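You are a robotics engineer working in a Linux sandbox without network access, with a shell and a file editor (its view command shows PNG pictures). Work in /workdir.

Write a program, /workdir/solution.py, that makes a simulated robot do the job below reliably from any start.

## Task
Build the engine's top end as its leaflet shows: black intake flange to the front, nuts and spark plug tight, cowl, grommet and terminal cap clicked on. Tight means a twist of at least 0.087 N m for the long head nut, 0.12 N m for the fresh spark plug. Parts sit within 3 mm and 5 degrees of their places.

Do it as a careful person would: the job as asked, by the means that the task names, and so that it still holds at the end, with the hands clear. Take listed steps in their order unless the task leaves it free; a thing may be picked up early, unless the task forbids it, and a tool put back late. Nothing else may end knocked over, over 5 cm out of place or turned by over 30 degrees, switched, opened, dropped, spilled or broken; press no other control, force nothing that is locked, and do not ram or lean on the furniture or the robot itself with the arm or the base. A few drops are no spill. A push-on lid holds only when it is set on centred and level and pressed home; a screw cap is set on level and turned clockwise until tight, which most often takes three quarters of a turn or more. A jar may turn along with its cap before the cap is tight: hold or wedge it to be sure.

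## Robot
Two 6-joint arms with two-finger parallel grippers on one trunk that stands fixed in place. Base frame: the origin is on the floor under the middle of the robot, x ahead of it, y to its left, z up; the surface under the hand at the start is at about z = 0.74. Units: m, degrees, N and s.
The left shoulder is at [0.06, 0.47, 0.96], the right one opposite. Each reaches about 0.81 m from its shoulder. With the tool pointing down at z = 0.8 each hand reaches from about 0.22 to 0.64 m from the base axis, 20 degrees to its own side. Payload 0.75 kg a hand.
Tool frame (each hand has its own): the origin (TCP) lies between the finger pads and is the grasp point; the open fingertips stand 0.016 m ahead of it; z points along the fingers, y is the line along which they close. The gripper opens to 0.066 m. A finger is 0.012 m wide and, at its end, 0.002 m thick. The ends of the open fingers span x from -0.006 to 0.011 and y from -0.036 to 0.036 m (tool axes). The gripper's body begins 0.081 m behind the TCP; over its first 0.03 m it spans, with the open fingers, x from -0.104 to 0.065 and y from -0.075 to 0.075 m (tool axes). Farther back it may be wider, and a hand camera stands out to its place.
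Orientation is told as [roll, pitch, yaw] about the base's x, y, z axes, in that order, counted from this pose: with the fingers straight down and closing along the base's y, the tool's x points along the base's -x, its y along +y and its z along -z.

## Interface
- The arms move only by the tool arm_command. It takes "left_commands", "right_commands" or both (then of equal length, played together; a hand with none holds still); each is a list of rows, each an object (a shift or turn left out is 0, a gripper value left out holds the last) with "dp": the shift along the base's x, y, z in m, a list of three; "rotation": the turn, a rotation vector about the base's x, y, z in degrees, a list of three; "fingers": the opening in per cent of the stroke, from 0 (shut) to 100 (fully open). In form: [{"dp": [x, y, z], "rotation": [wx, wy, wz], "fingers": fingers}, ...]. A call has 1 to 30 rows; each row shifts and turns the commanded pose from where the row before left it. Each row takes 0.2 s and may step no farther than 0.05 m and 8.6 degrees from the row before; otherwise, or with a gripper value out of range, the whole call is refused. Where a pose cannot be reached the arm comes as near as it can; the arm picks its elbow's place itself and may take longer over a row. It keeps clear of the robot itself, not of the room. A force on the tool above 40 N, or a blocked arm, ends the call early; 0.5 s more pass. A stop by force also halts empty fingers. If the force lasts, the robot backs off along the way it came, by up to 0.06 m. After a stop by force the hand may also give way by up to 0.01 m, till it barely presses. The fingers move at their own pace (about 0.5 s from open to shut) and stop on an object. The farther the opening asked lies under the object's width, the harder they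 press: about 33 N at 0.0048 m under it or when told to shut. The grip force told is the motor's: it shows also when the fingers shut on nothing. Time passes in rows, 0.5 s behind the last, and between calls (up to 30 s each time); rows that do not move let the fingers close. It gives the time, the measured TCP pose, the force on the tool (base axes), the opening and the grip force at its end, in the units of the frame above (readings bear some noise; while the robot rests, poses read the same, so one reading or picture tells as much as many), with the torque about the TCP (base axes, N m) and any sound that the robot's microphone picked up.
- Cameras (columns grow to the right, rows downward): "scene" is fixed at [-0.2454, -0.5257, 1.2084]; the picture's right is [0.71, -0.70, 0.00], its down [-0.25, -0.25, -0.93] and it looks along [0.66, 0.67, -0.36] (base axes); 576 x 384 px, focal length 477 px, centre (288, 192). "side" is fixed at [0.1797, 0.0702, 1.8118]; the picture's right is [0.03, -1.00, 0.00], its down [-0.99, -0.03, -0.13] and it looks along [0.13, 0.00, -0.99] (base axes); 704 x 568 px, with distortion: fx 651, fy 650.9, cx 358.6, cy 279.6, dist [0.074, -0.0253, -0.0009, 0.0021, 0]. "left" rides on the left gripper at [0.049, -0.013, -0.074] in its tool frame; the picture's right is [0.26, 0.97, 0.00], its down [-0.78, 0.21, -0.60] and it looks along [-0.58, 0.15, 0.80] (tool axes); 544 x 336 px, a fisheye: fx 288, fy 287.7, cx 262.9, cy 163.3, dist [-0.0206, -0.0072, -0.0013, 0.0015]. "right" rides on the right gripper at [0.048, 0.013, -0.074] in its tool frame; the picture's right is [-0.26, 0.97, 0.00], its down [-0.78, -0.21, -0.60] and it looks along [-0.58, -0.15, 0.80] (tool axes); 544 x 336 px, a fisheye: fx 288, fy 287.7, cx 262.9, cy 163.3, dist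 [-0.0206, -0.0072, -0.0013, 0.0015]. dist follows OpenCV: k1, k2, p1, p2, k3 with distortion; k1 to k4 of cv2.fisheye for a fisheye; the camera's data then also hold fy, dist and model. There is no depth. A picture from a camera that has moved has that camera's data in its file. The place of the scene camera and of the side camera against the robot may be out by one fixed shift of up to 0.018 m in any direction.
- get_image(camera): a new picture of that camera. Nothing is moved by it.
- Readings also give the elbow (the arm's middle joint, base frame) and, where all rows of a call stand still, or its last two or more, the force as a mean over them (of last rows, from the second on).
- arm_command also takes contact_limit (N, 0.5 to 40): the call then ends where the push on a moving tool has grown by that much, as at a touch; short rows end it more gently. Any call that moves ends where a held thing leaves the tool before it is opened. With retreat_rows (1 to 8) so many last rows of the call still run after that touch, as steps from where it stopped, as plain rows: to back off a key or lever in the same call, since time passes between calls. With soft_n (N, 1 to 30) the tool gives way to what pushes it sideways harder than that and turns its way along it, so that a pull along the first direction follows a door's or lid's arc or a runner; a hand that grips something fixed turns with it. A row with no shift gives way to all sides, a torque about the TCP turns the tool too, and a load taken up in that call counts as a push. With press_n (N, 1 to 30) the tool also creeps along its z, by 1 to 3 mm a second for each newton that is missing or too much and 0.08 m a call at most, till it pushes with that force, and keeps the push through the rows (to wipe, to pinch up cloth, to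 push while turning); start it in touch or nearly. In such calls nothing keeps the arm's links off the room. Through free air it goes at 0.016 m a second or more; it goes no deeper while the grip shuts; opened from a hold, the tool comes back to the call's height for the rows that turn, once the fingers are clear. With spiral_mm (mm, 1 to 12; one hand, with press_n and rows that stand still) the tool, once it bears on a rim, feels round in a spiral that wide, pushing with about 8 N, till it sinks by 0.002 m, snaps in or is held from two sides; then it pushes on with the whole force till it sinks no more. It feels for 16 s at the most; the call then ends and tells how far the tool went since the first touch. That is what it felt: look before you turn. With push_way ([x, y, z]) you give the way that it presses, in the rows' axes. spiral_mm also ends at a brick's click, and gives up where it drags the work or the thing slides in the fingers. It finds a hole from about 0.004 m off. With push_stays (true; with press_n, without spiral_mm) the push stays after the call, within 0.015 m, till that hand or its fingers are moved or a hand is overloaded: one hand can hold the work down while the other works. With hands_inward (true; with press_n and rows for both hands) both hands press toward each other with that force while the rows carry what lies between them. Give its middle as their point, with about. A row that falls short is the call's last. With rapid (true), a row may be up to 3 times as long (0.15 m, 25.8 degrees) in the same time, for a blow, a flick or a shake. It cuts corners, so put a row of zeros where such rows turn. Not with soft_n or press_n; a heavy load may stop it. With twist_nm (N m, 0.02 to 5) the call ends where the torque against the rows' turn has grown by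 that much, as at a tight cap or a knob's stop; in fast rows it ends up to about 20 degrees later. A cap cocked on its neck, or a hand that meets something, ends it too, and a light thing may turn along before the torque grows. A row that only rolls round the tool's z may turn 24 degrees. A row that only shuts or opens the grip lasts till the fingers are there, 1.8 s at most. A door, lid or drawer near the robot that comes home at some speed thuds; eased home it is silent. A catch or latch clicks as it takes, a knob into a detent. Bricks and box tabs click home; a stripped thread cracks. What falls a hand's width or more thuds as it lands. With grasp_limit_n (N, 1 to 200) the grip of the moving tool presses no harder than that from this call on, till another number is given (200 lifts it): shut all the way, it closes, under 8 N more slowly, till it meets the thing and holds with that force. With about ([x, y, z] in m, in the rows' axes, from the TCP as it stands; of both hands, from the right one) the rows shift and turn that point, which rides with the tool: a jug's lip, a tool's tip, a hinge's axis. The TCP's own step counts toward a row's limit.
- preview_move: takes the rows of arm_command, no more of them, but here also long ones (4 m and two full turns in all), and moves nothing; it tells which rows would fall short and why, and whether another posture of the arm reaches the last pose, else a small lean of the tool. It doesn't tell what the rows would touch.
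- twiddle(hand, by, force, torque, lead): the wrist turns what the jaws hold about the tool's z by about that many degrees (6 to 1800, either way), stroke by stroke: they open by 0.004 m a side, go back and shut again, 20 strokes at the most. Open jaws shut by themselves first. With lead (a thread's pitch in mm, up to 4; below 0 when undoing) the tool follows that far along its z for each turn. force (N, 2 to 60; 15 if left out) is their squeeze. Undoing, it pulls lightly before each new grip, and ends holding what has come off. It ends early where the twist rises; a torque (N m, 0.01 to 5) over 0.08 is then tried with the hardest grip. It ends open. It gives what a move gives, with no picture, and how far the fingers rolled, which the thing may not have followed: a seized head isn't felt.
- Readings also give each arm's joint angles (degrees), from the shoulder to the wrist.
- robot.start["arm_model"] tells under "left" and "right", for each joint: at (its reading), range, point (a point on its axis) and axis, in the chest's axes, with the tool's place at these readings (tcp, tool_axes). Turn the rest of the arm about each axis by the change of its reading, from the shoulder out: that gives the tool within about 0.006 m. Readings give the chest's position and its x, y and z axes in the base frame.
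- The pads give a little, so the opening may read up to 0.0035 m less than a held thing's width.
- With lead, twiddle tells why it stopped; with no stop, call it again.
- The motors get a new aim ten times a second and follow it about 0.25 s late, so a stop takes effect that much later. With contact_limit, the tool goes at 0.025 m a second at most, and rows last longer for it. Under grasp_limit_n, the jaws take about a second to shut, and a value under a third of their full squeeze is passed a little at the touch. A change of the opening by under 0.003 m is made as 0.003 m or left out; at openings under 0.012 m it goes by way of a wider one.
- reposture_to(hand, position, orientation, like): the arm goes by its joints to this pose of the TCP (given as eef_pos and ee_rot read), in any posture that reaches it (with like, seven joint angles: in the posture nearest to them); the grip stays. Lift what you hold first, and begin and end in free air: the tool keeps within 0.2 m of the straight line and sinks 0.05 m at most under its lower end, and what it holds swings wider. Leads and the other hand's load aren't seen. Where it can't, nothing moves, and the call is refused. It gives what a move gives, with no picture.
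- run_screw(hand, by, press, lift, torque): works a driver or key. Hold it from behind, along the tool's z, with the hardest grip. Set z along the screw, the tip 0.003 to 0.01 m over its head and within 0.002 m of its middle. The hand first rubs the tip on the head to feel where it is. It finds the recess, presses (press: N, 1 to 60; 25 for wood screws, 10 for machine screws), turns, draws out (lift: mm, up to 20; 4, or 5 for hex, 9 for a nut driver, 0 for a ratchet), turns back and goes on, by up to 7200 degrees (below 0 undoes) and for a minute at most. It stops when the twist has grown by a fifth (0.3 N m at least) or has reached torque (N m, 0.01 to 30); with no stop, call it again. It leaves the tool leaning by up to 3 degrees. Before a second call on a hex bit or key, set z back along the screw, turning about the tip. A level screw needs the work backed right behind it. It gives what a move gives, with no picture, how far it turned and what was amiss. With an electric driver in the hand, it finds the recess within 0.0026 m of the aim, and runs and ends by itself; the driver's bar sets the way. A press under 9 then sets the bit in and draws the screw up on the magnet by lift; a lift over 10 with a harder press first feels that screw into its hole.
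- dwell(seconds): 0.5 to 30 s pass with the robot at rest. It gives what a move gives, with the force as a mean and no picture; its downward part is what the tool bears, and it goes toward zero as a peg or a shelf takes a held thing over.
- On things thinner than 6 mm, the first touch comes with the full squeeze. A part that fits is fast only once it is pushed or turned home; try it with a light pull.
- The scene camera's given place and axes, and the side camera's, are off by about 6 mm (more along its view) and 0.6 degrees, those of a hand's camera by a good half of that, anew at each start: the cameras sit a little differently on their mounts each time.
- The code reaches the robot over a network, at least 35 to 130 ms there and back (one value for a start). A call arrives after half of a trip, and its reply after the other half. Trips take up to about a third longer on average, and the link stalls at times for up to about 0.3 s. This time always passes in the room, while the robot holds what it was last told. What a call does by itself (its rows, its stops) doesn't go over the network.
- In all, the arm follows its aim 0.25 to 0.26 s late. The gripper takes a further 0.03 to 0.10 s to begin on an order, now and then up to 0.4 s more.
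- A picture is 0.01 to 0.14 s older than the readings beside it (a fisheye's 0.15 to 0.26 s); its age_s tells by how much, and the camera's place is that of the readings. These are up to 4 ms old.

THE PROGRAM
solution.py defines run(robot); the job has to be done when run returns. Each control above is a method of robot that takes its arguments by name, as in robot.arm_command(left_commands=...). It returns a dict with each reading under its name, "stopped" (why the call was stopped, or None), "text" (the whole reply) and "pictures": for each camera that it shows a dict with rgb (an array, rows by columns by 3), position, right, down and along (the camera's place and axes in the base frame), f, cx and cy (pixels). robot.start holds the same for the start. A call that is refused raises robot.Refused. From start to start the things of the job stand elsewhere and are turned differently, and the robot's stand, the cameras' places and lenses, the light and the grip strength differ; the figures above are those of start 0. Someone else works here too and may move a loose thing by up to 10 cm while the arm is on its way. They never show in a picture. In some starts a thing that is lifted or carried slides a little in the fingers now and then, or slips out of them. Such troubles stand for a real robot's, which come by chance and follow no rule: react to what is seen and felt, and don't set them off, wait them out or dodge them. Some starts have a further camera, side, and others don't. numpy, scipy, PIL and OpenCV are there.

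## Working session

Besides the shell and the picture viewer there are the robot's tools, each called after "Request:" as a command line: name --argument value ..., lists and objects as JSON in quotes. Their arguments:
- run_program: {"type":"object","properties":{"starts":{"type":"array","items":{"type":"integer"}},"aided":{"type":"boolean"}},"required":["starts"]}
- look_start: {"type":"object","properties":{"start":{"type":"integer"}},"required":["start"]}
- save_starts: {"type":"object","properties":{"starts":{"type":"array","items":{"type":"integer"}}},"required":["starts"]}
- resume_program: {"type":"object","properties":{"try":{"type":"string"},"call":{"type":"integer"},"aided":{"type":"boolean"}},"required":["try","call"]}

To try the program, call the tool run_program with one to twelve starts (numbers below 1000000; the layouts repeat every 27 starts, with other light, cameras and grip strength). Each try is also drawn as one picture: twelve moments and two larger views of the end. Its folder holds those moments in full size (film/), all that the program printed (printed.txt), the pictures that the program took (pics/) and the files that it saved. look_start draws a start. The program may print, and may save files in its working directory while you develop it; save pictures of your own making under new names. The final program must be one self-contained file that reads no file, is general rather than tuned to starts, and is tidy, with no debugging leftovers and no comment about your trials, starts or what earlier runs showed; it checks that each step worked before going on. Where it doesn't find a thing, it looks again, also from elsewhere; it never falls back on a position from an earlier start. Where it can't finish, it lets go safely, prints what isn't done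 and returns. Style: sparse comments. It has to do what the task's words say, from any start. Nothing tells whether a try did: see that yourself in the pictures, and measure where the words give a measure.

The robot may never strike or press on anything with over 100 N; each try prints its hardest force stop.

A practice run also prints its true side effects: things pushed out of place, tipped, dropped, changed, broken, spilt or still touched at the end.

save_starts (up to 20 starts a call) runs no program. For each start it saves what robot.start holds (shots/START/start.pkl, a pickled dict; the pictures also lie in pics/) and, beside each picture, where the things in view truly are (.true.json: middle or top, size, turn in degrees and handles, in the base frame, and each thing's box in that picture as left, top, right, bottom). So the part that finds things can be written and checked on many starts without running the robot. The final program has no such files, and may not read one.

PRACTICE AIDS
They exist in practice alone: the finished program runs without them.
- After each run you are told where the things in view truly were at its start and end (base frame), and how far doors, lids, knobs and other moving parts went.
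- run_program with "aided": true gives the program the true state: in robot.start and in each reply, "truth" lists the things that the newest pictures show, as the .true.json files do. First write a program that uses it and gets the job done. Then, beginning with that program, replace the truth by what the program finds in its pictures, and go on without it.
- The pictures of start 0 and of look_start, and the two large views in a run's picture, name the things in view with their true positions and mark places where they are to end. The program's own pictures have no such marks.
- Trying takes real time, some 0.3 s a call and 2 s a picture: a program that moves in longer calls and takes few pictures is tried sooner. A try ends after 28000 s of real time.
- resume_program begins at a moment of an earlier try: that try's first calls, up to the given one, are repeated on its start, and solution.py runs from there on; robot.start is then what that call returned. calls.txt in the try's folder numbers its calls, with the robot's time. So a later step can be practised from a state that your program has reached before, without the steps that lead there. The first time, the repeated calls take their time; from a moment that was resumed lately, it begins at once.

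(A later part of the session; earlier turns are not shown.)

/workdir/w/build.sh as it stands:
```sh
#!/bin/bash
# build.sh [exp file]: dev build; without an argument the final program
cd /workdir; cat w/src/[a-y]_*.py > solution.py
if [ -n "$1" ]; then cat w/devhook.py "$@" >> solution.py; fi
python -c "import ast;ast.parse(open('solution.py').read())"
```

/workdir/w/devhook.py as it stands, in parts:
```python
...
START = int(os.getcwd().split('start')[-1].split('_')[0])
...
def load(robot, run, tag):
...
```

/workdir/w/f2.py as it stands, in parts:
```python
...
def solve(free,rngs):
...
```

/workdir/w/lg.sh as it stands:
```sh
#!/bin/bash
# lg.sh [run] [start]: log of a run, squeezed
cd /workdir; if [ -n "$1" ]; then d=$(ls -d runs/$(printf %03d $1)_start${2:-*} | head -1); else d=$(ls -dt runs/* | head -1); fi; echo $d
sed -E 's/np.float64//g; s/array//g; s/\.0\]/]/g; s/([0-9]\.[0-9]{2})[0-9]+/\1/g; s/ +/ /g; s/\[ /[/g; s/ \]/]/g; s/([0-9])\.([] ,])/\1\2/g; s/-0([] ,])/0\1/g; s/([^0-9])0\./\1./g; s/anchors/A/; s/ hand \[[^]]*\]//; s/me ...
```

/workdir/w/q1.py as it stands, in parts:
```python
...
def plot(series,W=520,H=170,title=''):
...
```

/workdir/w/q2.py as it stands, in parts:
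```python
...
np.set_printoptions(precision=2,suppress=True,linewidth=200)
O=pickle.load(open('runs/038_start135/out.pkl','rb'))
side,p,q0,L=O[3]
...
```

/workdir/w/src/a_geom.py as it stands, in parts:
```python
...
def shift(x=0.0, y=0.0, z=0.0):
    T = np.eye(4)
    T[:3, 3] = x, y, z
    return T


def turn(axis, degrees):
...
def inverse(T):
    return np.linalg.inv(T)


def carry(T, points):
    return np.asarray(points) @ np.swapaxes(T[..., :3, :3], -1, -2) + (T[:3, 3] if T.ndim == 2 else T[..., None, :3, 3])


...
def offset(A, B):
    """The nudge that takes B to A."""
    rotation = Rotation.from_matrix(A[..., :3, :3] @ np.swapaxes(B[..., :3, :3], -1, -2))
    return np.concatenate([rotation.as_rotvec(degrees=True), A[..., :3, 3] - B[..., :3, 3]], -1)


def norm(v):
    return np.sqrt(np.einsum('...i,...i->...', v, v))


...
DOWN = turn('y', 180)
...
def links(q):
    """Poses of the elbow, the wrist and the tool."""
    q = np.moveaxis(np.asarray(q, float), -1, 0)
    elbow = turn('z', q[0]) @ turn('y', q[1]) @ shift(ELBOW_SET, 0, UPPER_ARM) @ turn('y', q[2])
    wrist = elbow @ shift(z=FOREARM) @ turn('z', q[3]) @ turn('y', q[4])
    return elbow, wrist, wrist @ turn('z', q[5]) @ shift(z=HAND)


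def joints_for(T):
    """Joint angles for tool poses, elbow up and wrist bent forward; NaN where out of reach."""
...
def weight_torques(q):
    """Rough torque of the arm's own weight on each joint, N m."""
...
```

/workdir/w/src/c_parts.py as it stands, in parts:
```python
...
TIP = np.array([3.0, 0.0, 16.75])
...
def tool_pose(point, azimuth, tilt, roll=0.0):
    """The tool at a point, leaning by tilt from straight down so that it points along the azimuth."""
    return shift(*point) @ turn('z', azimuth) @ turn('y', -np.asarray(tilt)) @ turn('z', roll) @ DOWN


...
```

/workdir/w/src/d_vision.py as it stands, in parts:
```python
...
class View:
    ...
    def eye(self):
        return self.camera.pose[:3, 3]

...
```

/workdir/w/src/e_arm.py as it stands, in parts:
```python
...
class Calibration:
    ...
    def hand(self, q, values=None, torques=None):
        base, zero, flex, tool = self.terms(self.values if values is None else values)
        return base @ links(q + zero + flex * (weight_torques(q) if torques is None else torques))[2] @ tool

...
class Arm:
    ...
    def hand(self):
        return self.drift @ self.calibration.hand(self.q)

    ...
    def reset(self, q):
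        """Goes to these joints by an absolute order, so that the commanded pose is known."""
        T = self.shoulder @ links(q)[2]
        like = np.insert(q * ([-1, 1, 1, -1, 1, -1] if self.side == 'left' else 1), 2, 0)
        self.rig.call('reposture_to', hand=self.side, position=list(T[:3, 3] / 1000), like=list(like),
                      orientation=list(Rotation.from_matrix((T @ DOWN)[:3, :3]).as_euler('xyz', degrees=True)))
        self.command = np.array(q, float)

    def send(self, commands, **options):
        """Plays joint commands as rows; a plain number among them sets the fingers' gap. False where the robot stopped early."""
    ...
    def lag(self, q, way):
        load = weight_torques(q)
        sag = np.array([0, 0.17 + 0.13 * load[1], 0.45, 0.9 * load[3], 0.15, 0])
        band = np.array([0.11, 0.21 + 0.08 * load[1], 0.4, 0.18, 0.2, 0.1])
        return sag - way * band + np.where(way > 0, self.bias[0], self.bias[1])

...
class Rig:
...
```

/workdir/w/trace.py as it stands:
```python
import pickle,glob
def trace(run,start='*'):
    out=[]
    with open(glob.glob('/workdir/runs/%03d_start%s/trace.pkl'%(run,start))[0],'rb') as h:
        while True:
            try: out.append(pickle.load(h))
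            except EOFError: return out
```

Request:
run_program --starts '[135]' --aided true

```text
start 135: the program ran to its end; ended at 375 s after 421 calls; force stops 1, the hardest at 41 N; side effects: none; picture: runs/040_start135/film.png
truly, at the start (base frame, m): base gasket middle [0.305, 0.3, 0.756], turned -90.0 degrees; cylinder barrel middle [0.309, 0.404, 0.764], turned -166.0 degrees; copper head gasket middle [0.304, 0.21, 0.756], turned -88.0 degrees; cylinder head middle [0.531, 0.213, 0.754], turned 114.0 degrees; head washer middle [0.281, -0.141, 0.747], turned -85.0 degrees; head washer middle [0.285, -0.173, 0.756], turned -90.0 degrees; head washer middle [0.284, -0.205, 0.747], turned -88.0 degrees; head washer middle [0.285, -0.251, 0.751], turned -88.0 degrees; long head nut middle [0.427, -0.07, 0.748], turned -81.0 degrees; long head nut middle [0.264, -0.065, 0.748], turned -127.0 degrees; long head nut middle [0.351, -0.142, 0.748], turned -102.0 degrees; long head nut middle [0.319, -0.155, 0.748], turned -92.0 degrees; fresh spark plug middle [0.415, -0.12, 0.767], turned -90.0 degrees; red cowl middle [0.45, -0.223, 0.761], turned 48.0 degrees; cowl grommet middle [0.507, -0.106, 0.747], turned -97.0 degrees; terminal cap middle [0.56, -0.138, 0.756], turned -68.0 degrees
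truly, at the end (base frame, m): base gasket middle [0.305, 0.3, 0.756], turned -90.0 degrees; cylinder barrel middle [0.309, 0.404, 0.764], turned -166.0 degrees; copper head gasket middle [0.304, 0.21, 0.756], turned -88.0 degrees; cylinder head middle [0.531, 0.213, 0.754], turned 114.0 degrees; head washer middle [0.281, -0.141, 0.747], turned -85.0 degrees; head washer middle [0.285, -0.173, 0.756], turned -90.0 degrees; head washer middle [0.284, -0.205, 0.747], turned -88.0 degrees; head washer middle [0.285, -0.251, 0.751], turned -88.0 degrees; long head nut middle [0.427, -0.07, 0.748], turned -81.0 degrees; long head nut middle [0.264, -0.065, 0.748], turned -127.0 degrees; long head nut middle [0.351, -0.142, 0.748], turned -102.0 degrees; long head nut middle [0.319, -0.155, 0.748], turned -92.0 degrees; fresh spark plug middle [0.415, -0.12, 0.767], turned -90.0 degrees; red cowl middle [0.45, -0.223, 0.761], turned 48.0 degrees; cowl grommet middle [0.507, -0.106, 0.747], turned -97.0 degrees; terminal cap middle [0.56, -0.138, 0.756], turned -68.0 degrees
```

```bash
cd /workdir; w/lg.sh 40 | cut -c1-200; sed -i 's/038_start135/040_start135/' w/q1.py; python w/q1.py
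```

```text
runs/040_start135
[407|0] 850 [394.4 169.4 844.2] [-3.1 3.1 0] 362.6 None
[408|0] 800 [398.8 165.3 798.6] [.6 -2 1.1] 363.5 None
[409|0] 785 [398.3 165.7 783.5] [1.3 -.2 1.3] 364.3 None
[410|0] 775 [398.5 165.5 772.7] [.5 -.6 1.6] 365.1 None
[411|0] 770 [398.3 165.4 768.1] [-.3 -1 1.3] 365.9 None
[412|0] 766 [398.2 165.3 763.7] [.6 .4 2.4] 366.6 None
[413|0] 763 [398.5 165.2 761.3] [1.3 0 2.9] 367.4 None
[414|0] 760 [398.7 165 761.2] [-2.6 1.8 9.6] 368.2 None
[415|0] 757 [398.9 164.8 761.1] [-4.2 4.5 18.9] 369.0 None
[416|0] 754 [399.1 164.7 761] [-7.9 8.4 23.1] 369.7 None
[417|0] 751 [399.3 164.5 761] [-10.9 9.9 28.4] 370.5 None
[417|0] time_s: 370.5
left_eef_pos: [.39, .16, .76]
left_ee_rot: [.1, -9.9, -41.4]
left_force: [-10.9, 9.9, 28.4]
left_torque: [-.23, 1.14, -.43]
left_finger_gap: .06
left_grip_force: .1
left_joint angles: [42.1, 33.8, .0, 102.8, -.4, 33.4, 1]
left_elbow: [.22, .32, 1.17]
right_eef_pos: [.33, -.36, 1.03]
right_ee_rot: [-.2, -2.3, 20.1]
right_force: [3.1, .7, .5]
right_torque: [-.02, -.1, .03]
right_finger_gap: .06
right_grip_force: .1
right_joint angles: [20.6, -14.3, .0, 110.3, -.2, 81.8, .4]
right_elbow: [.04, -.47, 1.26]
chest position: [-.00, .00, .95]
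chest axes: [[1.0, .0, .00], [.0, 1.0, -.00], [-.00, .00, 1]]
[418|0] 748 [399.5 164.2 761] [-12.5 11.3 35.3] 371.3 None
[419|0] STOP reposture_to stopped (left hand): the force on the tool passed its limit at 41 N (the readings are from after the stop); the commanded pose is now the Md one []
[419|0] 760 [399.2 164.3 761.5] [-1.1 1.1 8] 372.1 stopped (left hand): the force on the tool passed its limit at 41 N (the readings are from after the stop); the commanded pose is now the Md one
[420|0] 800 [393.4 170.1 783.3] [.4 -1 -1.4] 373.0 None
```

View /workdir/w/a.png

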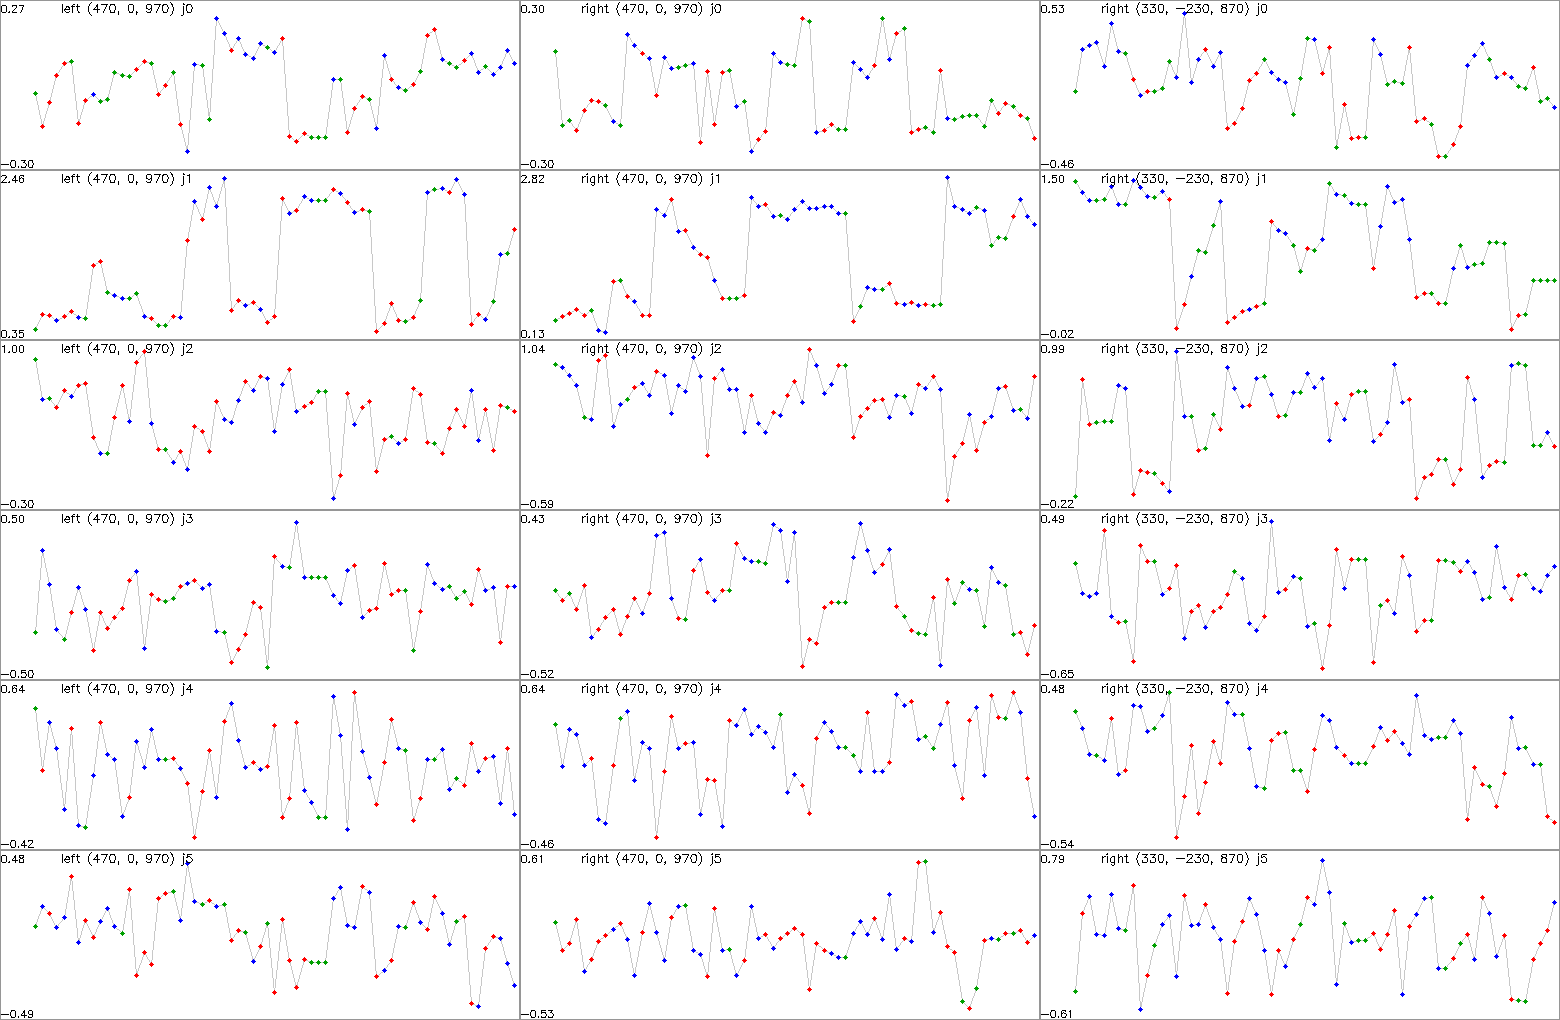

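```bash
cd /workdir; python - <<'EOF'
import pickle,numpy as np
np.set_printoptions(precision=2,suppress=True,linewidth=200)
O=pickle.load(open('runs/040_start135/out.pkl','rb'))
side,p,q0,L=O[3]
for i in range(1,36): print('%5s'%L[i][0],'dc',' '.join('%5.2f'%x for x in L[i][1]-L[i-1][1]),' dq',' '.join('%5.2f'%x for x in L[i][2]-L[i-1][2]),' e',' '.join('%5.2f'%x for x in L[i][2]-L[i][1]))
EOF
```

```text
    1 dc  0.28  1.09 -0.33  0.14 -0.32  1.65  dq  0.00  1.16 -0.36  0.08 -0.62  1.45  e -0.15  0.45  0.81 -0.08  0.08 -0.07
    1 dc  0.00  0.11 -0.00 -0.05 -0.33 -0.03  dq  0.02  0.16 -0.09 -0.01 -0.08  0.02  e -0.13  0.50  0.73 -0.04  0.34 -0.02
    1 dc  0.30  0.23 -0.48  0.47  0.00  0.00  dq  0.27  0.29 -0.58  0.37 -0.04  0.17  e -0.17  0.57  0.62 -0.13  0.30  0.15
    1 dc  0.36  0.40  0.34  0.00  0.00  0.25  dq  0.43  0.29  0.02  0.14 -0.21 -0.12  e -0.09  0.46  0.30  0.01  0.09 -0.22
    1 dc  0.00 -0.07  0.00  0.19  0.06  0.00  dq  0.04  0.02 -0.02 -0.12  0.11  0.09  e -0.06  0.55  0.28 -0.30  0.14 -0.13
    1 dc  0.38  0.23 -0.19  0.00  0.00  0.20  dq  0.38 -0.11  0.41  0.05 -0.42  0.32  e -0.06  0.21  0.88 -0.25 -0.28 -0.01
dwell dc  0.00  0.00  0.00  0.00  0.00  0.00  dq -0.01 -0.02  0.05  0.07 -0.03  0.05  e -0.08  0.18  0.93 -0.18 -0.31  0.04
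    1 dc -2.30 -0.79  0.60  0.10  0.58 -1.24  dq -2.36  0.06 -0.12  0.15  0.98 -1.20  e -0.14  1.04  0.21 -0.13  0.09  0.08
    1 dc  0.00  0.00 -0.25  0.23 -0.31  0.00  dq -0.02  0.02 -0.03  0.07  0.01  0.05  e -0.15  1.05  0.43 -0.28  0.41  0.12
    1 dc -0.54  0.31 -0.06 -0.03 -0.17 -0.11  dq -0.20  0.03 -0.00  0.08 -0.12 -0.22  e  0.19  0.77  0.49 -0.18  0.46  0.01
    1 dc -0.14  0.00  0.02 -0.02  0.00  0.22  dq -0.19 -0.07  0.14  0.09 -0.47 -0.03  e  0.15  0.70  0.61 -0.07 -0.01 -0.25
    1 dc  0.06  0.49 -0.49  0.00 -0.37  0.13  dq  0.03  0.26 -0.45 -0.09 -0.11  0.43  e  0.12  0.47  0.65 -0.16  0.25  0.06
    1 dc  0.00  0.47  0.00 -0.09  0.00 -0.24  dq -0.02  0.46 -0.12  0.02 -0.04 -0.02  e  0.10  0.46  0.52 -0.04  0.21  0.27
    1 dc  1.44 -1.90  0.02 -1.47  0.79 -1.88  dq  1.31 -0.11  0.27 -1.12  0.18 -2.09  e -0.04  2.25  0.77  0.31 -0.41  0.06
    1 dc -0.38  0.00  0.00 -0.49 -0.32 -0.00  dq -0.24 -0.10 -0.04 -0.48  0.13 -0.20  e  0.10  2.15  0.73  0.32  0.05 -0.14
    1 dc  0.00 -0.16 -0.49  0.00  0.00  0.00  dq -0.04  0.10 -0.88 -0.39  0.38  0.31  e  0.06  2.41  0.34 -0.07  0.43  0.17
    1 dc  0.00  0.39 -0.32  0.18  0.00 -0.47  dq  0.00 -0.15 -0.03  0.07 -0.22 -0.39  e  0.07  1.87  0.63 -0.19  0.21  0.25
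dwell dc  0.00  0.00  0.00  0.00  0.00  0.00  dq  0.01  0.02 -0.06 -0.00  0.04  0.01  e  0.07  1.89  0.57 -0.19  0.24  0.25
    1 dc -0.72  0.22 -0.45 -0.23 -0.35 -0.25  dq -0.71 -0.06 -0.11  0.06 -0.34 -0.57  e  0.08  1.61  0.91  0.10  0.25 -0.07
    1 dc  0.38  0.23  0.00 -0.23  0.08  0.00  dq  0.08  0.10 -0.19 -0.16 -0.41 -0.03  e -0.22  1.48  0.72  0.17 -0.24 -0.10
    1 dc  2.33  0.09  2.55  1.54  1.09  3.17  dq  2.60  0.04  1.75  1.33  1.33  3.01  e  0.05  1.44 -0.08 -0.04 -0.00 -0.26
    1 dc  0.40  0.29 -0.50  0.00  0.11  0.19  dq  0.20 -0.09  0.29 -0.05  0.10  0.68  e -0.15  1.06  0.70 -0.08 -0.01  0.23
    1 dc -0.17  0.34 -0.35  0.00 -0.45  0.00  dq  0.02  0.02 -0.26  0.06 -0.77 -0.30  e  0.05  0.74  0.79 -0.02 -0.33 -0.07
    1 dc  0.00  0.00 -0.17  0.00 -0.25  0.00  dq  0.01  0.01 -0.38  0.00  0.47  0.01  e  0.06  0.75  0.58 -0.02  0.40 -0.06
    1 dc  0.10  0.00 -0.28  0.00 -0.20  0.12  dq -0.04 -0.01 -0.27  0.28 -0.23 -0.07  e -0.08  0.74  0.59  0.26  0.36 -0.25
    1 dc  0.00  0.00  0.31  0.00 -0.44  0.31  dq  0.02  0.05 -0.13 -0.09 -0.33  0.42  e -0.06  0.79  0.15  0.17  0.48 -0.14
    1 dc -3.64 -2.24 -0.23 -0.24 -0.86 -3.06  dq -3.82 -0.59  0.15 -0.25 -1.03 -2.67  e -0.25  2.44  0.53  0.15  0.30  0.25
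    1 dc  0.00  0.00  0.00  0.00 -0.71  0.00  dq  0.05 -0.15 -0.29  0.00 -0.66 -0.23  e -0.20  2.29  0.24  0.15  0.36  0.02
dwell dc  0.00  0.00  0.00  0.00  0.00  0.00  dq  0.03  0.04 -0.09 -0.01 -0.04  0.03  e -0.17  2.33  0.15  0.14  0.32  0.05
    1 dc -0.63  0.00  0.00 -0.27  0.00  0.00  dq -0.34 -0.20  0.21 -0.04 -0.11 -0.10  e  0.12  2.12  0.35  0.37  0.21 -0.06
    1 dc  0.00  0.00  0.00  0.00 -0.21  0.00  dq -0.04  0.02 -0.03 -0.03  0.02  0.07  e  0.08  2.14  0.32  0.34  0.44  0.02
    1 dc  0.00  0.00  0.00 -0.26  0.00  0.22  dq -0.01 -0.07  0.21 -0.56 -0.54  0.26  e  0.08  2.07  0.53  0.03 -0.10  0.05
    1 dc  0.00 -0.36  0.00 -0.75 -0.28  0.00  dq -0.01 -0.19  0.14 -0.46 -0.15  0.03  e  0.07  2.24  0.67  0.32  0.03  0.09
    1 dc  2.68 -0.36 -0.03  2.42  2.89  3.00  dq  2.86 -0.23 -0.24  1.63  2.81  2.96  e  0.25  2.38  0.46 -0.47 -0.05  0.05
    1 dc  0.00  0.00 -0.38  0.00  0.22  0.69  dq -0.01 -0.11  0.16  0.16  0.03  0.29  e  0.24  2.27  0.99 -0.31 -0.24 -0.35
```

```bash
cd /workdir; cat > w/q4.py <<'EOF'
import pickle,numpy as np,sys,cv2
exec(open('w/src/a_geom.py').read()); exec(open('w/trace.py').read()); exec(open('w/q1.py').read().split("if __name__")[0])
np.set_printoptions(precision=2,suppress=True,linewidth=200)
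def tau(e):
    q=e['q']; T=links(q)[2]; d=offset(links(q+.01*np.eye(6))[2],T)/np.radians(.01)
    return np.radians(d[:,:3])@e['torque']+d[:,3:]@e['force']/1000
cols=[]
for run,lo,hi in ((38,303,400),(40,207,270),(39,68,150)):
    T=trace(run,135); C=np.array([T[i+1]['before'] for i in range(lo,hi)]); Q=np.array([e['q'] for e in T[lo:hi]]); U=np.array([tau(e) for e in T[lo:hi]]); ims=[]
    if run==39:
        P=links(T[67]['before'])[2]; z=np.cumsum([sum(r['dp'][2] for r in e['rows'])*1e3 for e in T[lo:hi]]); C=joints_for(np.array([shift(z=a)@P for a in z]))
    for j in range(6):
        e=Q[:,j]-C[:,j]; k=np.polyfit(e,U[:,j],1); ims.append(plot([(e,U[:,j],(0,0,255),0)],title='run %d j%d e %.2f..%.2f slope %.2f res %.2f'%(run,j,e.min(),e.max(),k[0],np.std(U[:,j]-np.polyval(k,e)))))
    cols.append(np.vstack(ims))
cv2.imwrite('w/a.png',np.hstack(cols))
EOF
python w/q4.py
```

```text
(no output)
```

View /workdir/w/a.png

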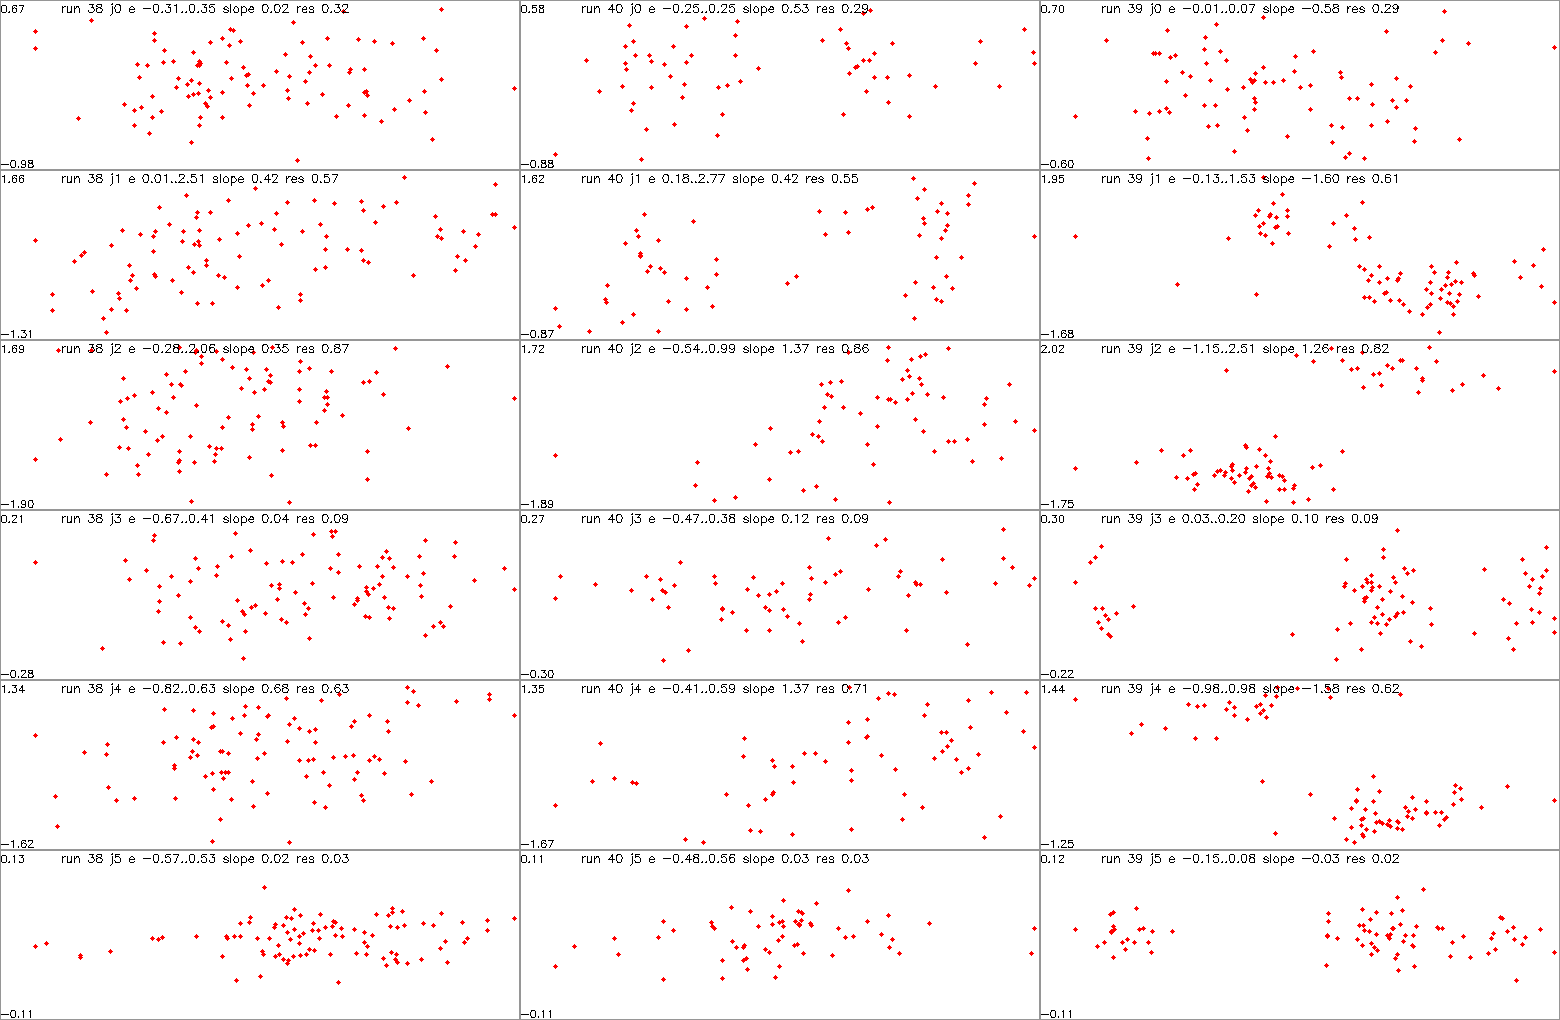

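```bash
cd /workdir; cat > w/q5.py <<'EOF'
import pickle,numpy as np
exec(open('w/src/a_geom.py').read())
np.set_printoptions(precision=2,suppress=True,linewidth=200)
for run in (38,40):
  O=pickle.load(open('runs/%03d_start135/out.pkl'%run,'rb'))
  for side,p,q0,L in O:
    L=[l for l in L[12 if run==38 else 0:]]; C=np.array([l[1] for l in L]); Q=np.array([l[2] for l in L]); m=np.array([l[0]!='dwell' for l in L])[1:]
    def res(x): return (Q[1:]-np.clip(Q[:-1],C[1:]+x[:6]-abs(x[6:]),C[1:]+x[:6]+abs(x[6:])))[m]
    x=least_squares(lambda x:res(x).ravel(),np.r_[(Q-C).mean(0),(Q-C).std(0)*.7]).x; r=res(x)
    T=links(q0)[2]; J=offset(links(q0+.01*np.eye(6))[2],T)[:,3:]/.01@turn('z',q0[0])[:3,:3]; c=np.corrcoef(r.T)
    print(run,side[0],p,'sag',x[:6],'band',abs(x[6:]),'sd',r.std(0),'cart',(r@J).std(0),'c12 c24 c14 c03 c35',np.array([c[1,2],c[2,4],c[1,4],c[0,3],c[3,5]]),weight_torques(q0)[1:3].round(1))
EOF
python w/q5.py | sed 's/ 0\./ ./g;s/-0\./-./g;s/  */ /g'
```

```text
38 l (470, 0, 950) sag [ .01 1.43 .39 -.01 .1 .01] band [0.11 .98 .35 .12 .2 .16] sd [0.09 .1 .3 .15 .23 .16] cart [0.77 .93 1.52] c12 c24 c14 c03 c35 [-.56 -.67 .43 -.38 -.66] [8.7 3.8]
38 l (330, 230, 850) sag [-.09 1. .28 .09 -.14 .02] band [0.15 .65 .39 .12 .16 .12] sd [0.09 .1 .14 .18 .2 .24] cart [0.85 .45 .65] c12 c24 c14 c03 c35 [-.4 -.47 .04 -.6 -.83] [4.9 2.8]Traceback (most recent call last):
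  File "/workdir/w/q5.py", line 9, in <module>
    x=least_squares(lambda x:res(x).ravel(),np.r_[(Q-C).mean(0),(Q-C).std(0)*.7]).x; r=res(x)
      ~~~~~~~~~~~~~^^^^^^^^^^^^^^^^^^^^^^^^^^^^^^^^^^^^^^^^^^^^^^^^^^^^^^^^^^^^^^
    return func(*args, **kwargs)
    raise ValueError("Initial guess is outside of provided bounds")
ValueError: Initial guess is outside of provided bounds
```

```bash
cd /workdir; sed -i 's/L=\[l for l in L\[12 if run==38 else 0:\]\];/L=[l for l in L[12 if run==38 else 0:] if np.isfinite(l[1]+l[2]).all()]\n    if len(L)<30: continue\n    0;/' w/q5.py; python w/q5.py | sed 's/ 0\./ ./g;s/-0\./-./g;s/  */ /g;s/c12 c24 c14 c03 c35/c/'
```

```text
38 l (470, 0, 950) sag [ .01 1.43 .39 -.01 .1 .01] band [0.11 .98 .35 .12 .2 .16] sd [0.09 .1 .3 .15 .23 .16] cart [0.77 .93 1.52] c [-.56 -.67 .43 -.38 -.66] [8.7 3.8]
38 l (330, 230, 850) sag [-.09 1. .28 .09 -.14 .02] band [0.15 .65 .39 .12 .16 .12] sd [0.09 .1 .14 .18 .2 .24] cart [0.85 .45 .65] c [-.4 -.47 .04 -.6 -.83] [4.9 2.8]
38 l (600, 0, 950) sag [-.03 2.23 -.95 -.06 .8 .14] band [0.08 .74 .3 .12 .41 .18] sd [0.1 .84 1.99 .15 1.06 .18] cart [1.09 1.15 7.71] c [-.79 -.95 .77 -.3 -.59] [9.8 3.9]
38 r (470, 0, 950) sag [ .03 1.37 .68 -.08 -.11 .1 ] band [0.13 .95 .3 .19 .21 .11] sd [0.07 .08 .3 .15 .28 .17] cart [0.78 .72 1.76] c [-.32 -.69 .4 -.38 -.52] [8.7 3.8]
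38 r (330, -230, 850) sag [ .05 .8 .45 -.09 -.24 .23] band [0.19 .59 .38 .14 .24 .15] sd [0.12 .09 .14 .21 .18 .27] cart [0.73 .58 .65] c [-.36 -.63 .23 -.62 -.74] [4.9 2.8]
38 r (600, 0, 950) sag [-.02 .28 3.63 -.09 -1.66 .14] band [0.16 1.01 1.13 .18 .29 .15] sd [0.1 .61 1.63 .14 .98 .15] cart [1. 1.27 7.46] c [-.69 -.94 .73 -.21 -.51] [9.8 3.9]
40 l (470, 0, 970) sag [-.01 1.42 .41 -.06 .08 .01] band [0.07 .84 .21 .15 .1 .17] sd [0.09 .07 .18 .14 .22 .13] cart [0.53 1.03 1.2 ] c [-.2 -.65 .23 -.22 -.3 ] [8.7 3.8]
40 l (330, 230, 870) sag [ .01 .74 .38 .01 .02 -.05] band [0.1 .63 .4 .17 .16 .25] sd [0.08 .08 .09 .2 .17 .24] cart [0.57 .34 .5 ] c [-.43 -.57 .42 -.76 -.69] [4.7 2.9]
40 l (580, 0, 970) sag [ .03 1.44 .67 -.04 .08 . ] band [0.07 .94 .23 .12 .09 .19] sd [0.1 .2 .38 .16 .34 .17] cart [0.57 1.08 2.26] c [-.52 -.8 .32 -.47 -.65] [9.5 4. ]
40 r (470, 0, 970) sag [-.01 1.39 .3 -.01 .18 . ] band [0.09 .93 .35 .22 .14 .11] sd [0.1 .1 .18 .11 .22 .15] cart [0.49 1.14 .96] c [-.62 -.71 .47 -.16 -.36] [8.7 3.8]
40 r (330, -230, 870) sag [ .02 .72 .37 -.09 .03 .08] band [0.22 .61 .39 .15 .21 .12] sd [0.1 .05 .08 .18 .14 .26] cart [0.52 .37 .36] c [-.45 -.46 .3 -.8 -.8 ] [4.7 2.9]
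40 r (580, 0, 970) sag [-.03 1.47 .57 . -. -.01] band [0.11 .87 .07 .19 .2 .17] sd [0.11 .14 .34 .14 .35 .15] cart [0.55 1.21 1.74] c [-.6 -.8 .52 -.45 -.45] [9.5 4. ]
```

```bash
cd /workdir; cat > w/q6.py <<'EOF'
import pickle,numpy as np,itertools
exec(open('w/src/a_geom.py').read())
np.set_printoptions(precision=2,suppress=True,linewidth=200)
def jac(q):
    d=offset(links(q+.01*np.eye(6))[2],links(q)[2])/np.radians(.01); return np.r_[d[:,3:].T/1000,np.radians(d[:,:3]).T]
def sim(C,Q,J,lam,w,tp,tr,gain,seed,minit):
    W=np.r_[1,1,1,w,w,w]; A=J*W[:,None]; P=gain*A.T@np.linalg.inv(A@A.T+lam**2*np.eye(6))*W; S=[C[0]]
    for i in range(1,len(C)):
        s=(S[-1] if seed==0 else Q[i-1]).copy()
        for k in range(60):
            e=J@np.radians(C[i]-s)
            if k>=minit and norm(e[:3])<tp and norm(e[3:])<tr: break
            s=s+np.degrees(P@e)
        S.append(s)
    return np.array(S)
def score(S,Q,x):
    best=0
    for it in range(3):
        up,dn=Q[1:]-Q[:-1]>.12,Q[1:]-Q[:-1]<-.12; e=(Q-S)[1:]
    lo=np.array([np.median(e[up[:,j],j]) for j in range(6)]); hi=np.array([np.median(e[dn[:,j],j]) for j in range(6)])
    return (Q[1:]-np.clip(Q[:-1],S[1:]+np.minimum(lo,hi),S[1:]+np.maximum(lo,hi))).std(0)
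for run in (40,38):
  O=pickle.load(open('runs/%03d_start135/out.pkl'%run,'rb')); D=[]
  for k in (0,1,3,4):
    L=[l for l in O[k][3][:70] if l[0]!='dwell']; D.append((np.array([l[1] for l in L]),np.array([l[2] for l in L]),jac(O[k][2])))
  print('plain',np.mean([score(C,Q,0) for C,Q,J in D],0)); R=[]
  for par in itertools.product((.01,.03,.05,.1),(.1,.3,1),(.0005,.001,.002,.003),(.003,.006,.01,.02),(1,.5),(0,1),(0,1)):
    s=np.mean([score(sim(C,Q,J,*par),Q,0) for C,Q,J in D[:2]],0); R.append((s.mean(),par,s))
  R=[r for r in R if np.isfinite(r[0])]; R.sort(key=lambda r:r[0]); print(np.mean([score(C,Q,0) for C,Q,J in D[:2]],0))
  for r in R[:5]: print(r)
EOF
OMP_NUM_THREADS=1 timeout 560 python w/q6.py 2>&1 | sed 's/np.float64//'
```

```text
plain [0.1  0.08 0.17 0.18 0.2  0.22]
[0.09 0.08 0.16 0.2  0.2  0.21]
((0.1481516537979408), (0.03, 0.3, 0.001, 0.01, 0.5, 0, 1), array([0.1 , 0.08, 0.15, 0.16, 0.2 , 0.2 ]))
((0.1481516537979408), (0.03, 0.3, 0.001, 0.02, 0.5, 0, 1), array([0.1 , 0.08, 0.15, 0.16, 0.2 , 0.2 ]))
((0.14841186444055157), (0.03, 1, 0.001, 0.01, 0.5, 0, 1), array([0.1 , 0.08, 0.16, 0.17, 0.19, 0.2 ]))
((0.14841186444055157), (0.03, 1, 0.001, 0.02, 0.5, 0, 1), array([0.1 , 0.08, 0.16, 0.17, 0.19, 0.2 ]))
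((0.14845296144268025), (0.03, 0.3, 0.001, 0.006, 0.5, 0, 1), array([0.1 , 0.08, 0.15, 0.16, 0.19, 0.2 ]))
plain [0.11 0.11 0.26 0.18 0.25 0.24]
[0.11 0.12 0.23 0.19 0.24 0.23]
((0.17423595690028534), (0.1, 1, 0.001, 0.003, 0.5, 1, 0), array([0.12, 0.1 , 0.2 , 0.18, 0.22, 0.23]))
((0.17423595690028534), (0.1, 1, 0.001, 0.003, 0.5, 1, 1), array([0.12, 0.1 , 0.2 , 0.18, 0.22, 0.23]))
((0.17439425376553497), (0.1, 1, 0.001, 0.006, 0.5, 1, 0), array([0.12, 0.1 , 0.2 , 0.18, 0.22, 0.23]))
((0.17439425376553497), (0.1, 1, 0.001, 0.006, 0.5, 1, 1), array([0.12, 0.1 , 0.2 , 0.18, 0.22, 0.23]))
((0.17439425376553497), (0.1, 1, 0.001, 0.01, 0.5, 1, 0), array([0.12, 0.1 , 0.2 , 0.18, 0.22, 0.23]))
```

```bash
cd /workdir; cat > w/q7.py <<'EOF'
import pickle,numpy as np,itertools
exec(open('w/q6.py').read().split('for run in')[0])
O=pickle.load(open('runs/040_start135/out.pkl','rb'))
X=[];Y=[];Z=[];Pv=[];Nx=[]
for k in (0,1,3,4):
    L=[l for l in O[k][3] if l[0]!='dwell']; C=np.array([l[1] for l in L]); Q=np.array([l[2] for l in L])
    def res(x): return (Q[1:]-np.clip(Q[:-1],C[1:]+x[:6]-abs(x[6:]),C[1:]+x[:6]+abs(x[6:])))
    x=least_squares(lambda x:res(x).ravel(),np.r_[(Q-C).mean(0),(Q-C).std(0)*.7]).x; r=res(x)
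    J=jac(O[k][2]); rc=(np.radians(r)@J.T)*np.r_[1e3,1e3,1e3,57.3,57.3,57.3]; T=shift(60,470 if k<3 else -470,960)@links(C[1:])[2]
    X.append(np.c_[T[:,:3,3],Rotation.from_matrix((T@DOWN)[:,:3,:3]).as_euler('xyz',degrees=True)]); Y.append(rc)
    dc=np.diff(C,axis=0); small=abs(dc).max(1)<1.2; small[0]=False
    A=np.c_[dc,np.roll(dc,1,0),np.roll(r,1,0)][small]
    print(k,'cart sd',rc.std(0),'small',rc[small].std(0),'big',rc[~small].std(0))
    print('   autocorr',np.array([np.corrcoef(r[1:,j],r[:-1,j])[0,1] for j in range(6)]),'vs dc',np.array([np.corrcoef(r[small,j],dc[small,j])[0,1] for j in range(6)]))
X=np.concatenate(X);Y=np.concatenate(Y)
for j in range(6):
    per=np.array([.1,.2,.25,.2865,.5,.573,1,2]); a=[abs((Y[:,j]*np.exp(2j*np.pi*X[:,j]/p)).mean())/Y[:,j].std() for p in per]; print(j,np.array(a))
EOF
OMP_NUM_THREADS=1 timeout 560 python w/q7.py 2>&1 | sed 's/np.float64//'
```

```text
0 cart sd [0.74 0.89 1.21 0.17 0.16 0.14] small [0.51 0.63 1.14 0.17 0.15 0.11] big [1.4  1.67 1.43 0.17 0.2  0.22]
   autocorr [ 0.3  -0.15 -0.04  0.03 -0.24 -0.15] vs dc [-0.42 -0.   -0.09 -0.26 -0.32  0.01]
1 cart sd [0.46 0.47 0.5  0.15 0.16 0.17] small [0.45 0.46 0.49 0.15 0.13 0.16] big [0.49 0.5  0.45 0.15 0.24 0.21]
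   autocorr [-0.1  -0.15 -0.1  -0.22 -0.2   0.09] vs dc [-0.12 -0.26 -0.14 -0.2  -0.24 -0.01]
3 cart sd [0.88 0.87 0.97 0.15 0.15 0.18] small [0.65 0.63 0.86 0.15 0.13 0.17] big [1.58 1.59 1.28 0.14 0.21 0.25]
   autocorr [ 0.12  0.03 -0.08 -0.26 -0.06 -0.11] vs dc [-0.31 -0.01  0.05 -0.31 -0.1  -0.33]
4 cart sd [0.42 0.48 0.36 0.12 0.13 0.16] small [0.41 0.48 0.37 0.11 0.13 0.16] big [0.43 0.5  0.27 0.14 0.13 0.17]
   autocorr [-0.11 -0.35 -0.17 -0.15 -0.09 -0.04] vs dc [-0.51 -0.    0.19 -0.08 -0.2  -0.1 ]
0 [0.03 0.03 0.1  0.05 0.03 0.04 0.03 0.05]
1 [0.09 0.03 0.03 0.01 0.05 0.07 0.02 0.07]
2 [0.02 0.06 0.1  0.03 0.04 0.02 0.06 0.09]
3 [0.03 0.05 0.02 0.08 0.02 0.07 0.05 0.02]
4 [0.1  0.06 0.01 0.06 0.07 0.11 0.06 0.03]
5 [0.05 0.12 0.08 0.04 0.05 0.1  0.04 0.03]
```

```bash
cd /workdir; cat > w/y4.py <<'EOF'


def cmd(arm, q, centre=False):
    d = q - arm.q; moves = np.abs(d) > .04
    idle = arm.q - arm.lag(q, 0) if centre else arm.command
    idle = np.where(np.arange(6) == 1, arm.command, idle)
    return np.where(moves, q - arm.lag(q, np.sign(d)), idle)
def go(arm, q, rows=False, centre=False, learn=.0):
    before = arm.q; c = cmd(arm, q, centre)
    arm.send([c]) if rows else arm.reset(c)
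    for row, way in enumerate((1, -1)):
        arm.bias[row] = np.clip(arm.bias[row] + ((q - before) * way > .04) * learn * np.clip(arm.q - q, -.4, .4), -.4, .4)
def tip(arm, q): return carry(arm.calibration.hand(q), [TIP])[..., 0, :]
def correct(arm, goal, qT, K):
    q = arm.q; miss = goal - tip(arm, q)
    if K[0] == 'all' or norm(miss) > 3.5: return go(arm, qT, centre=K[1], learn=K[2])
    J = ((tip(arm, q + .01 * np.eye(6)) - tip(arm, q)) / .01).T; best = None; W = np.array([1 / .25, 1 / .25, 1 / .9])
    for js in ([0], [3], [2], [4], [2, 4], [0, 4], [3, 4], [0, 2], [2, 3], [0, 2, 4], [2, 3, 4]):
        A = J[:, js] * W[:, None]; d = np.linalg.solve(A.T @ A + np.eye(len(js)) / .5 ** 2, A.T @ (W * miss))
        c = ((A @ d - W * miss) ** 2).sum() + (d ** 2).sum() / .25 + 1.0 * len(js) + K[3] * (0 in js)
        if best is None or c < best[0]: best = c, js, d
    q[best[1]] += best[2]; go(arm, q, centre=K[1], learn=K[2])
def run(robot):
    rig = Rig(robot); rng = np.random.default_rng(START); out = {}
    for arm in rig.arms: arm.reset(arm.parked)
    Ks = [('all', False, 0), ('all', True, .25), ('few', False, 0, 2), ('few', True, 0, 2), ('few', False, .25, 2), ('few', True, .25, 2), ('few', True, .25, -1)]
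    arm = rig.arms[START % 2]; s = 1 if arm.side == 'left' else -1
    p, az, tilt = (((470, 0, 980), -s * 48, 25), ((330, s * 230, 890), -s * 40, 10), ((560, 0, 980), -s * 40, 38))[START // 2 % 3]
    for i in range(12):
        for K in Ks:
            arm.bias[:] = 0
            T = tool_pose(np.add(p, rng.normal(0, 6, 3)), az + rng.normal(0, 20), tilt); Z = lambda z: joints_for(inverse(arm.shoulder) @ shift(z=z) @ T)
            go(arm, Z(22) + rng.normal(0, 3, 6) * [1, .3, 0, 1, 1, 1] + [0, -2, 3, 0, 0, 0]); go(arm, Z(15), learn=K[2]); go(arm, Z(0), learn=K[2]); goal = tip(arm, Z(0)); E = []
            for n in range(12):
                miss = tip(arm, arm.q) - goal; E.append(miss)
                if norm(miss[:2]) < .45 and abs(miss[2]) < 1.2: break
                correct(arm, goal, Z(0), K)
            h = links(arm.q)[2]; go(arm, joints_for(shift(z=-6) @ h), centre=K[1])
            out.setdefault(K, []).append((E, tip(arm, arm.q) - goal + [0, 0, 6], offset(h, links(Z(0))[2])[:3]))
    arm.reset(arm.parked); pickle.dump(out, open('out.pkl', 'wb'))
EOF
w/build.sh w/y4.py; cat > w/q8.py <<'EOF'
import pickle,numpy as np,glob,sys
np.set_printoptions(precision=2,suppress=True,linewidth=200)
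O=[pickle.load(open(f,'rb')) for f in sorted(glob.glob('runs/%03d_start*/out.pkl'%int(sys.argv[1])))]
for K in O[0]:
    R=[r for o in O for r in o[K]]; n=np.array([len(r[0])-1 for r in R]); e=np.array([r[1] for r in R]); s=np.hypot(*e[:,:2].T); f=np.array([r[0][0] for r in R])
    print(K,'first',np.sqrt((f**2).mean(0)),'tries %.1f fail %.2f'%(n.mean(),(n==11).mean()),np.array([np.mean([len(r[0])-1 for r in o[K]]) for o in O]),'end side med %.2f p90 %.2f'%(np.median(s),np.percentile(s,90)),'z %.2f %.2f'%(e[:,2].mean(),e[:,2].std()),'rot %.2f'%np.percentile([np.linalg.norm(r[2]) for r in R],90))
EOF
```

```text
(no output)
```

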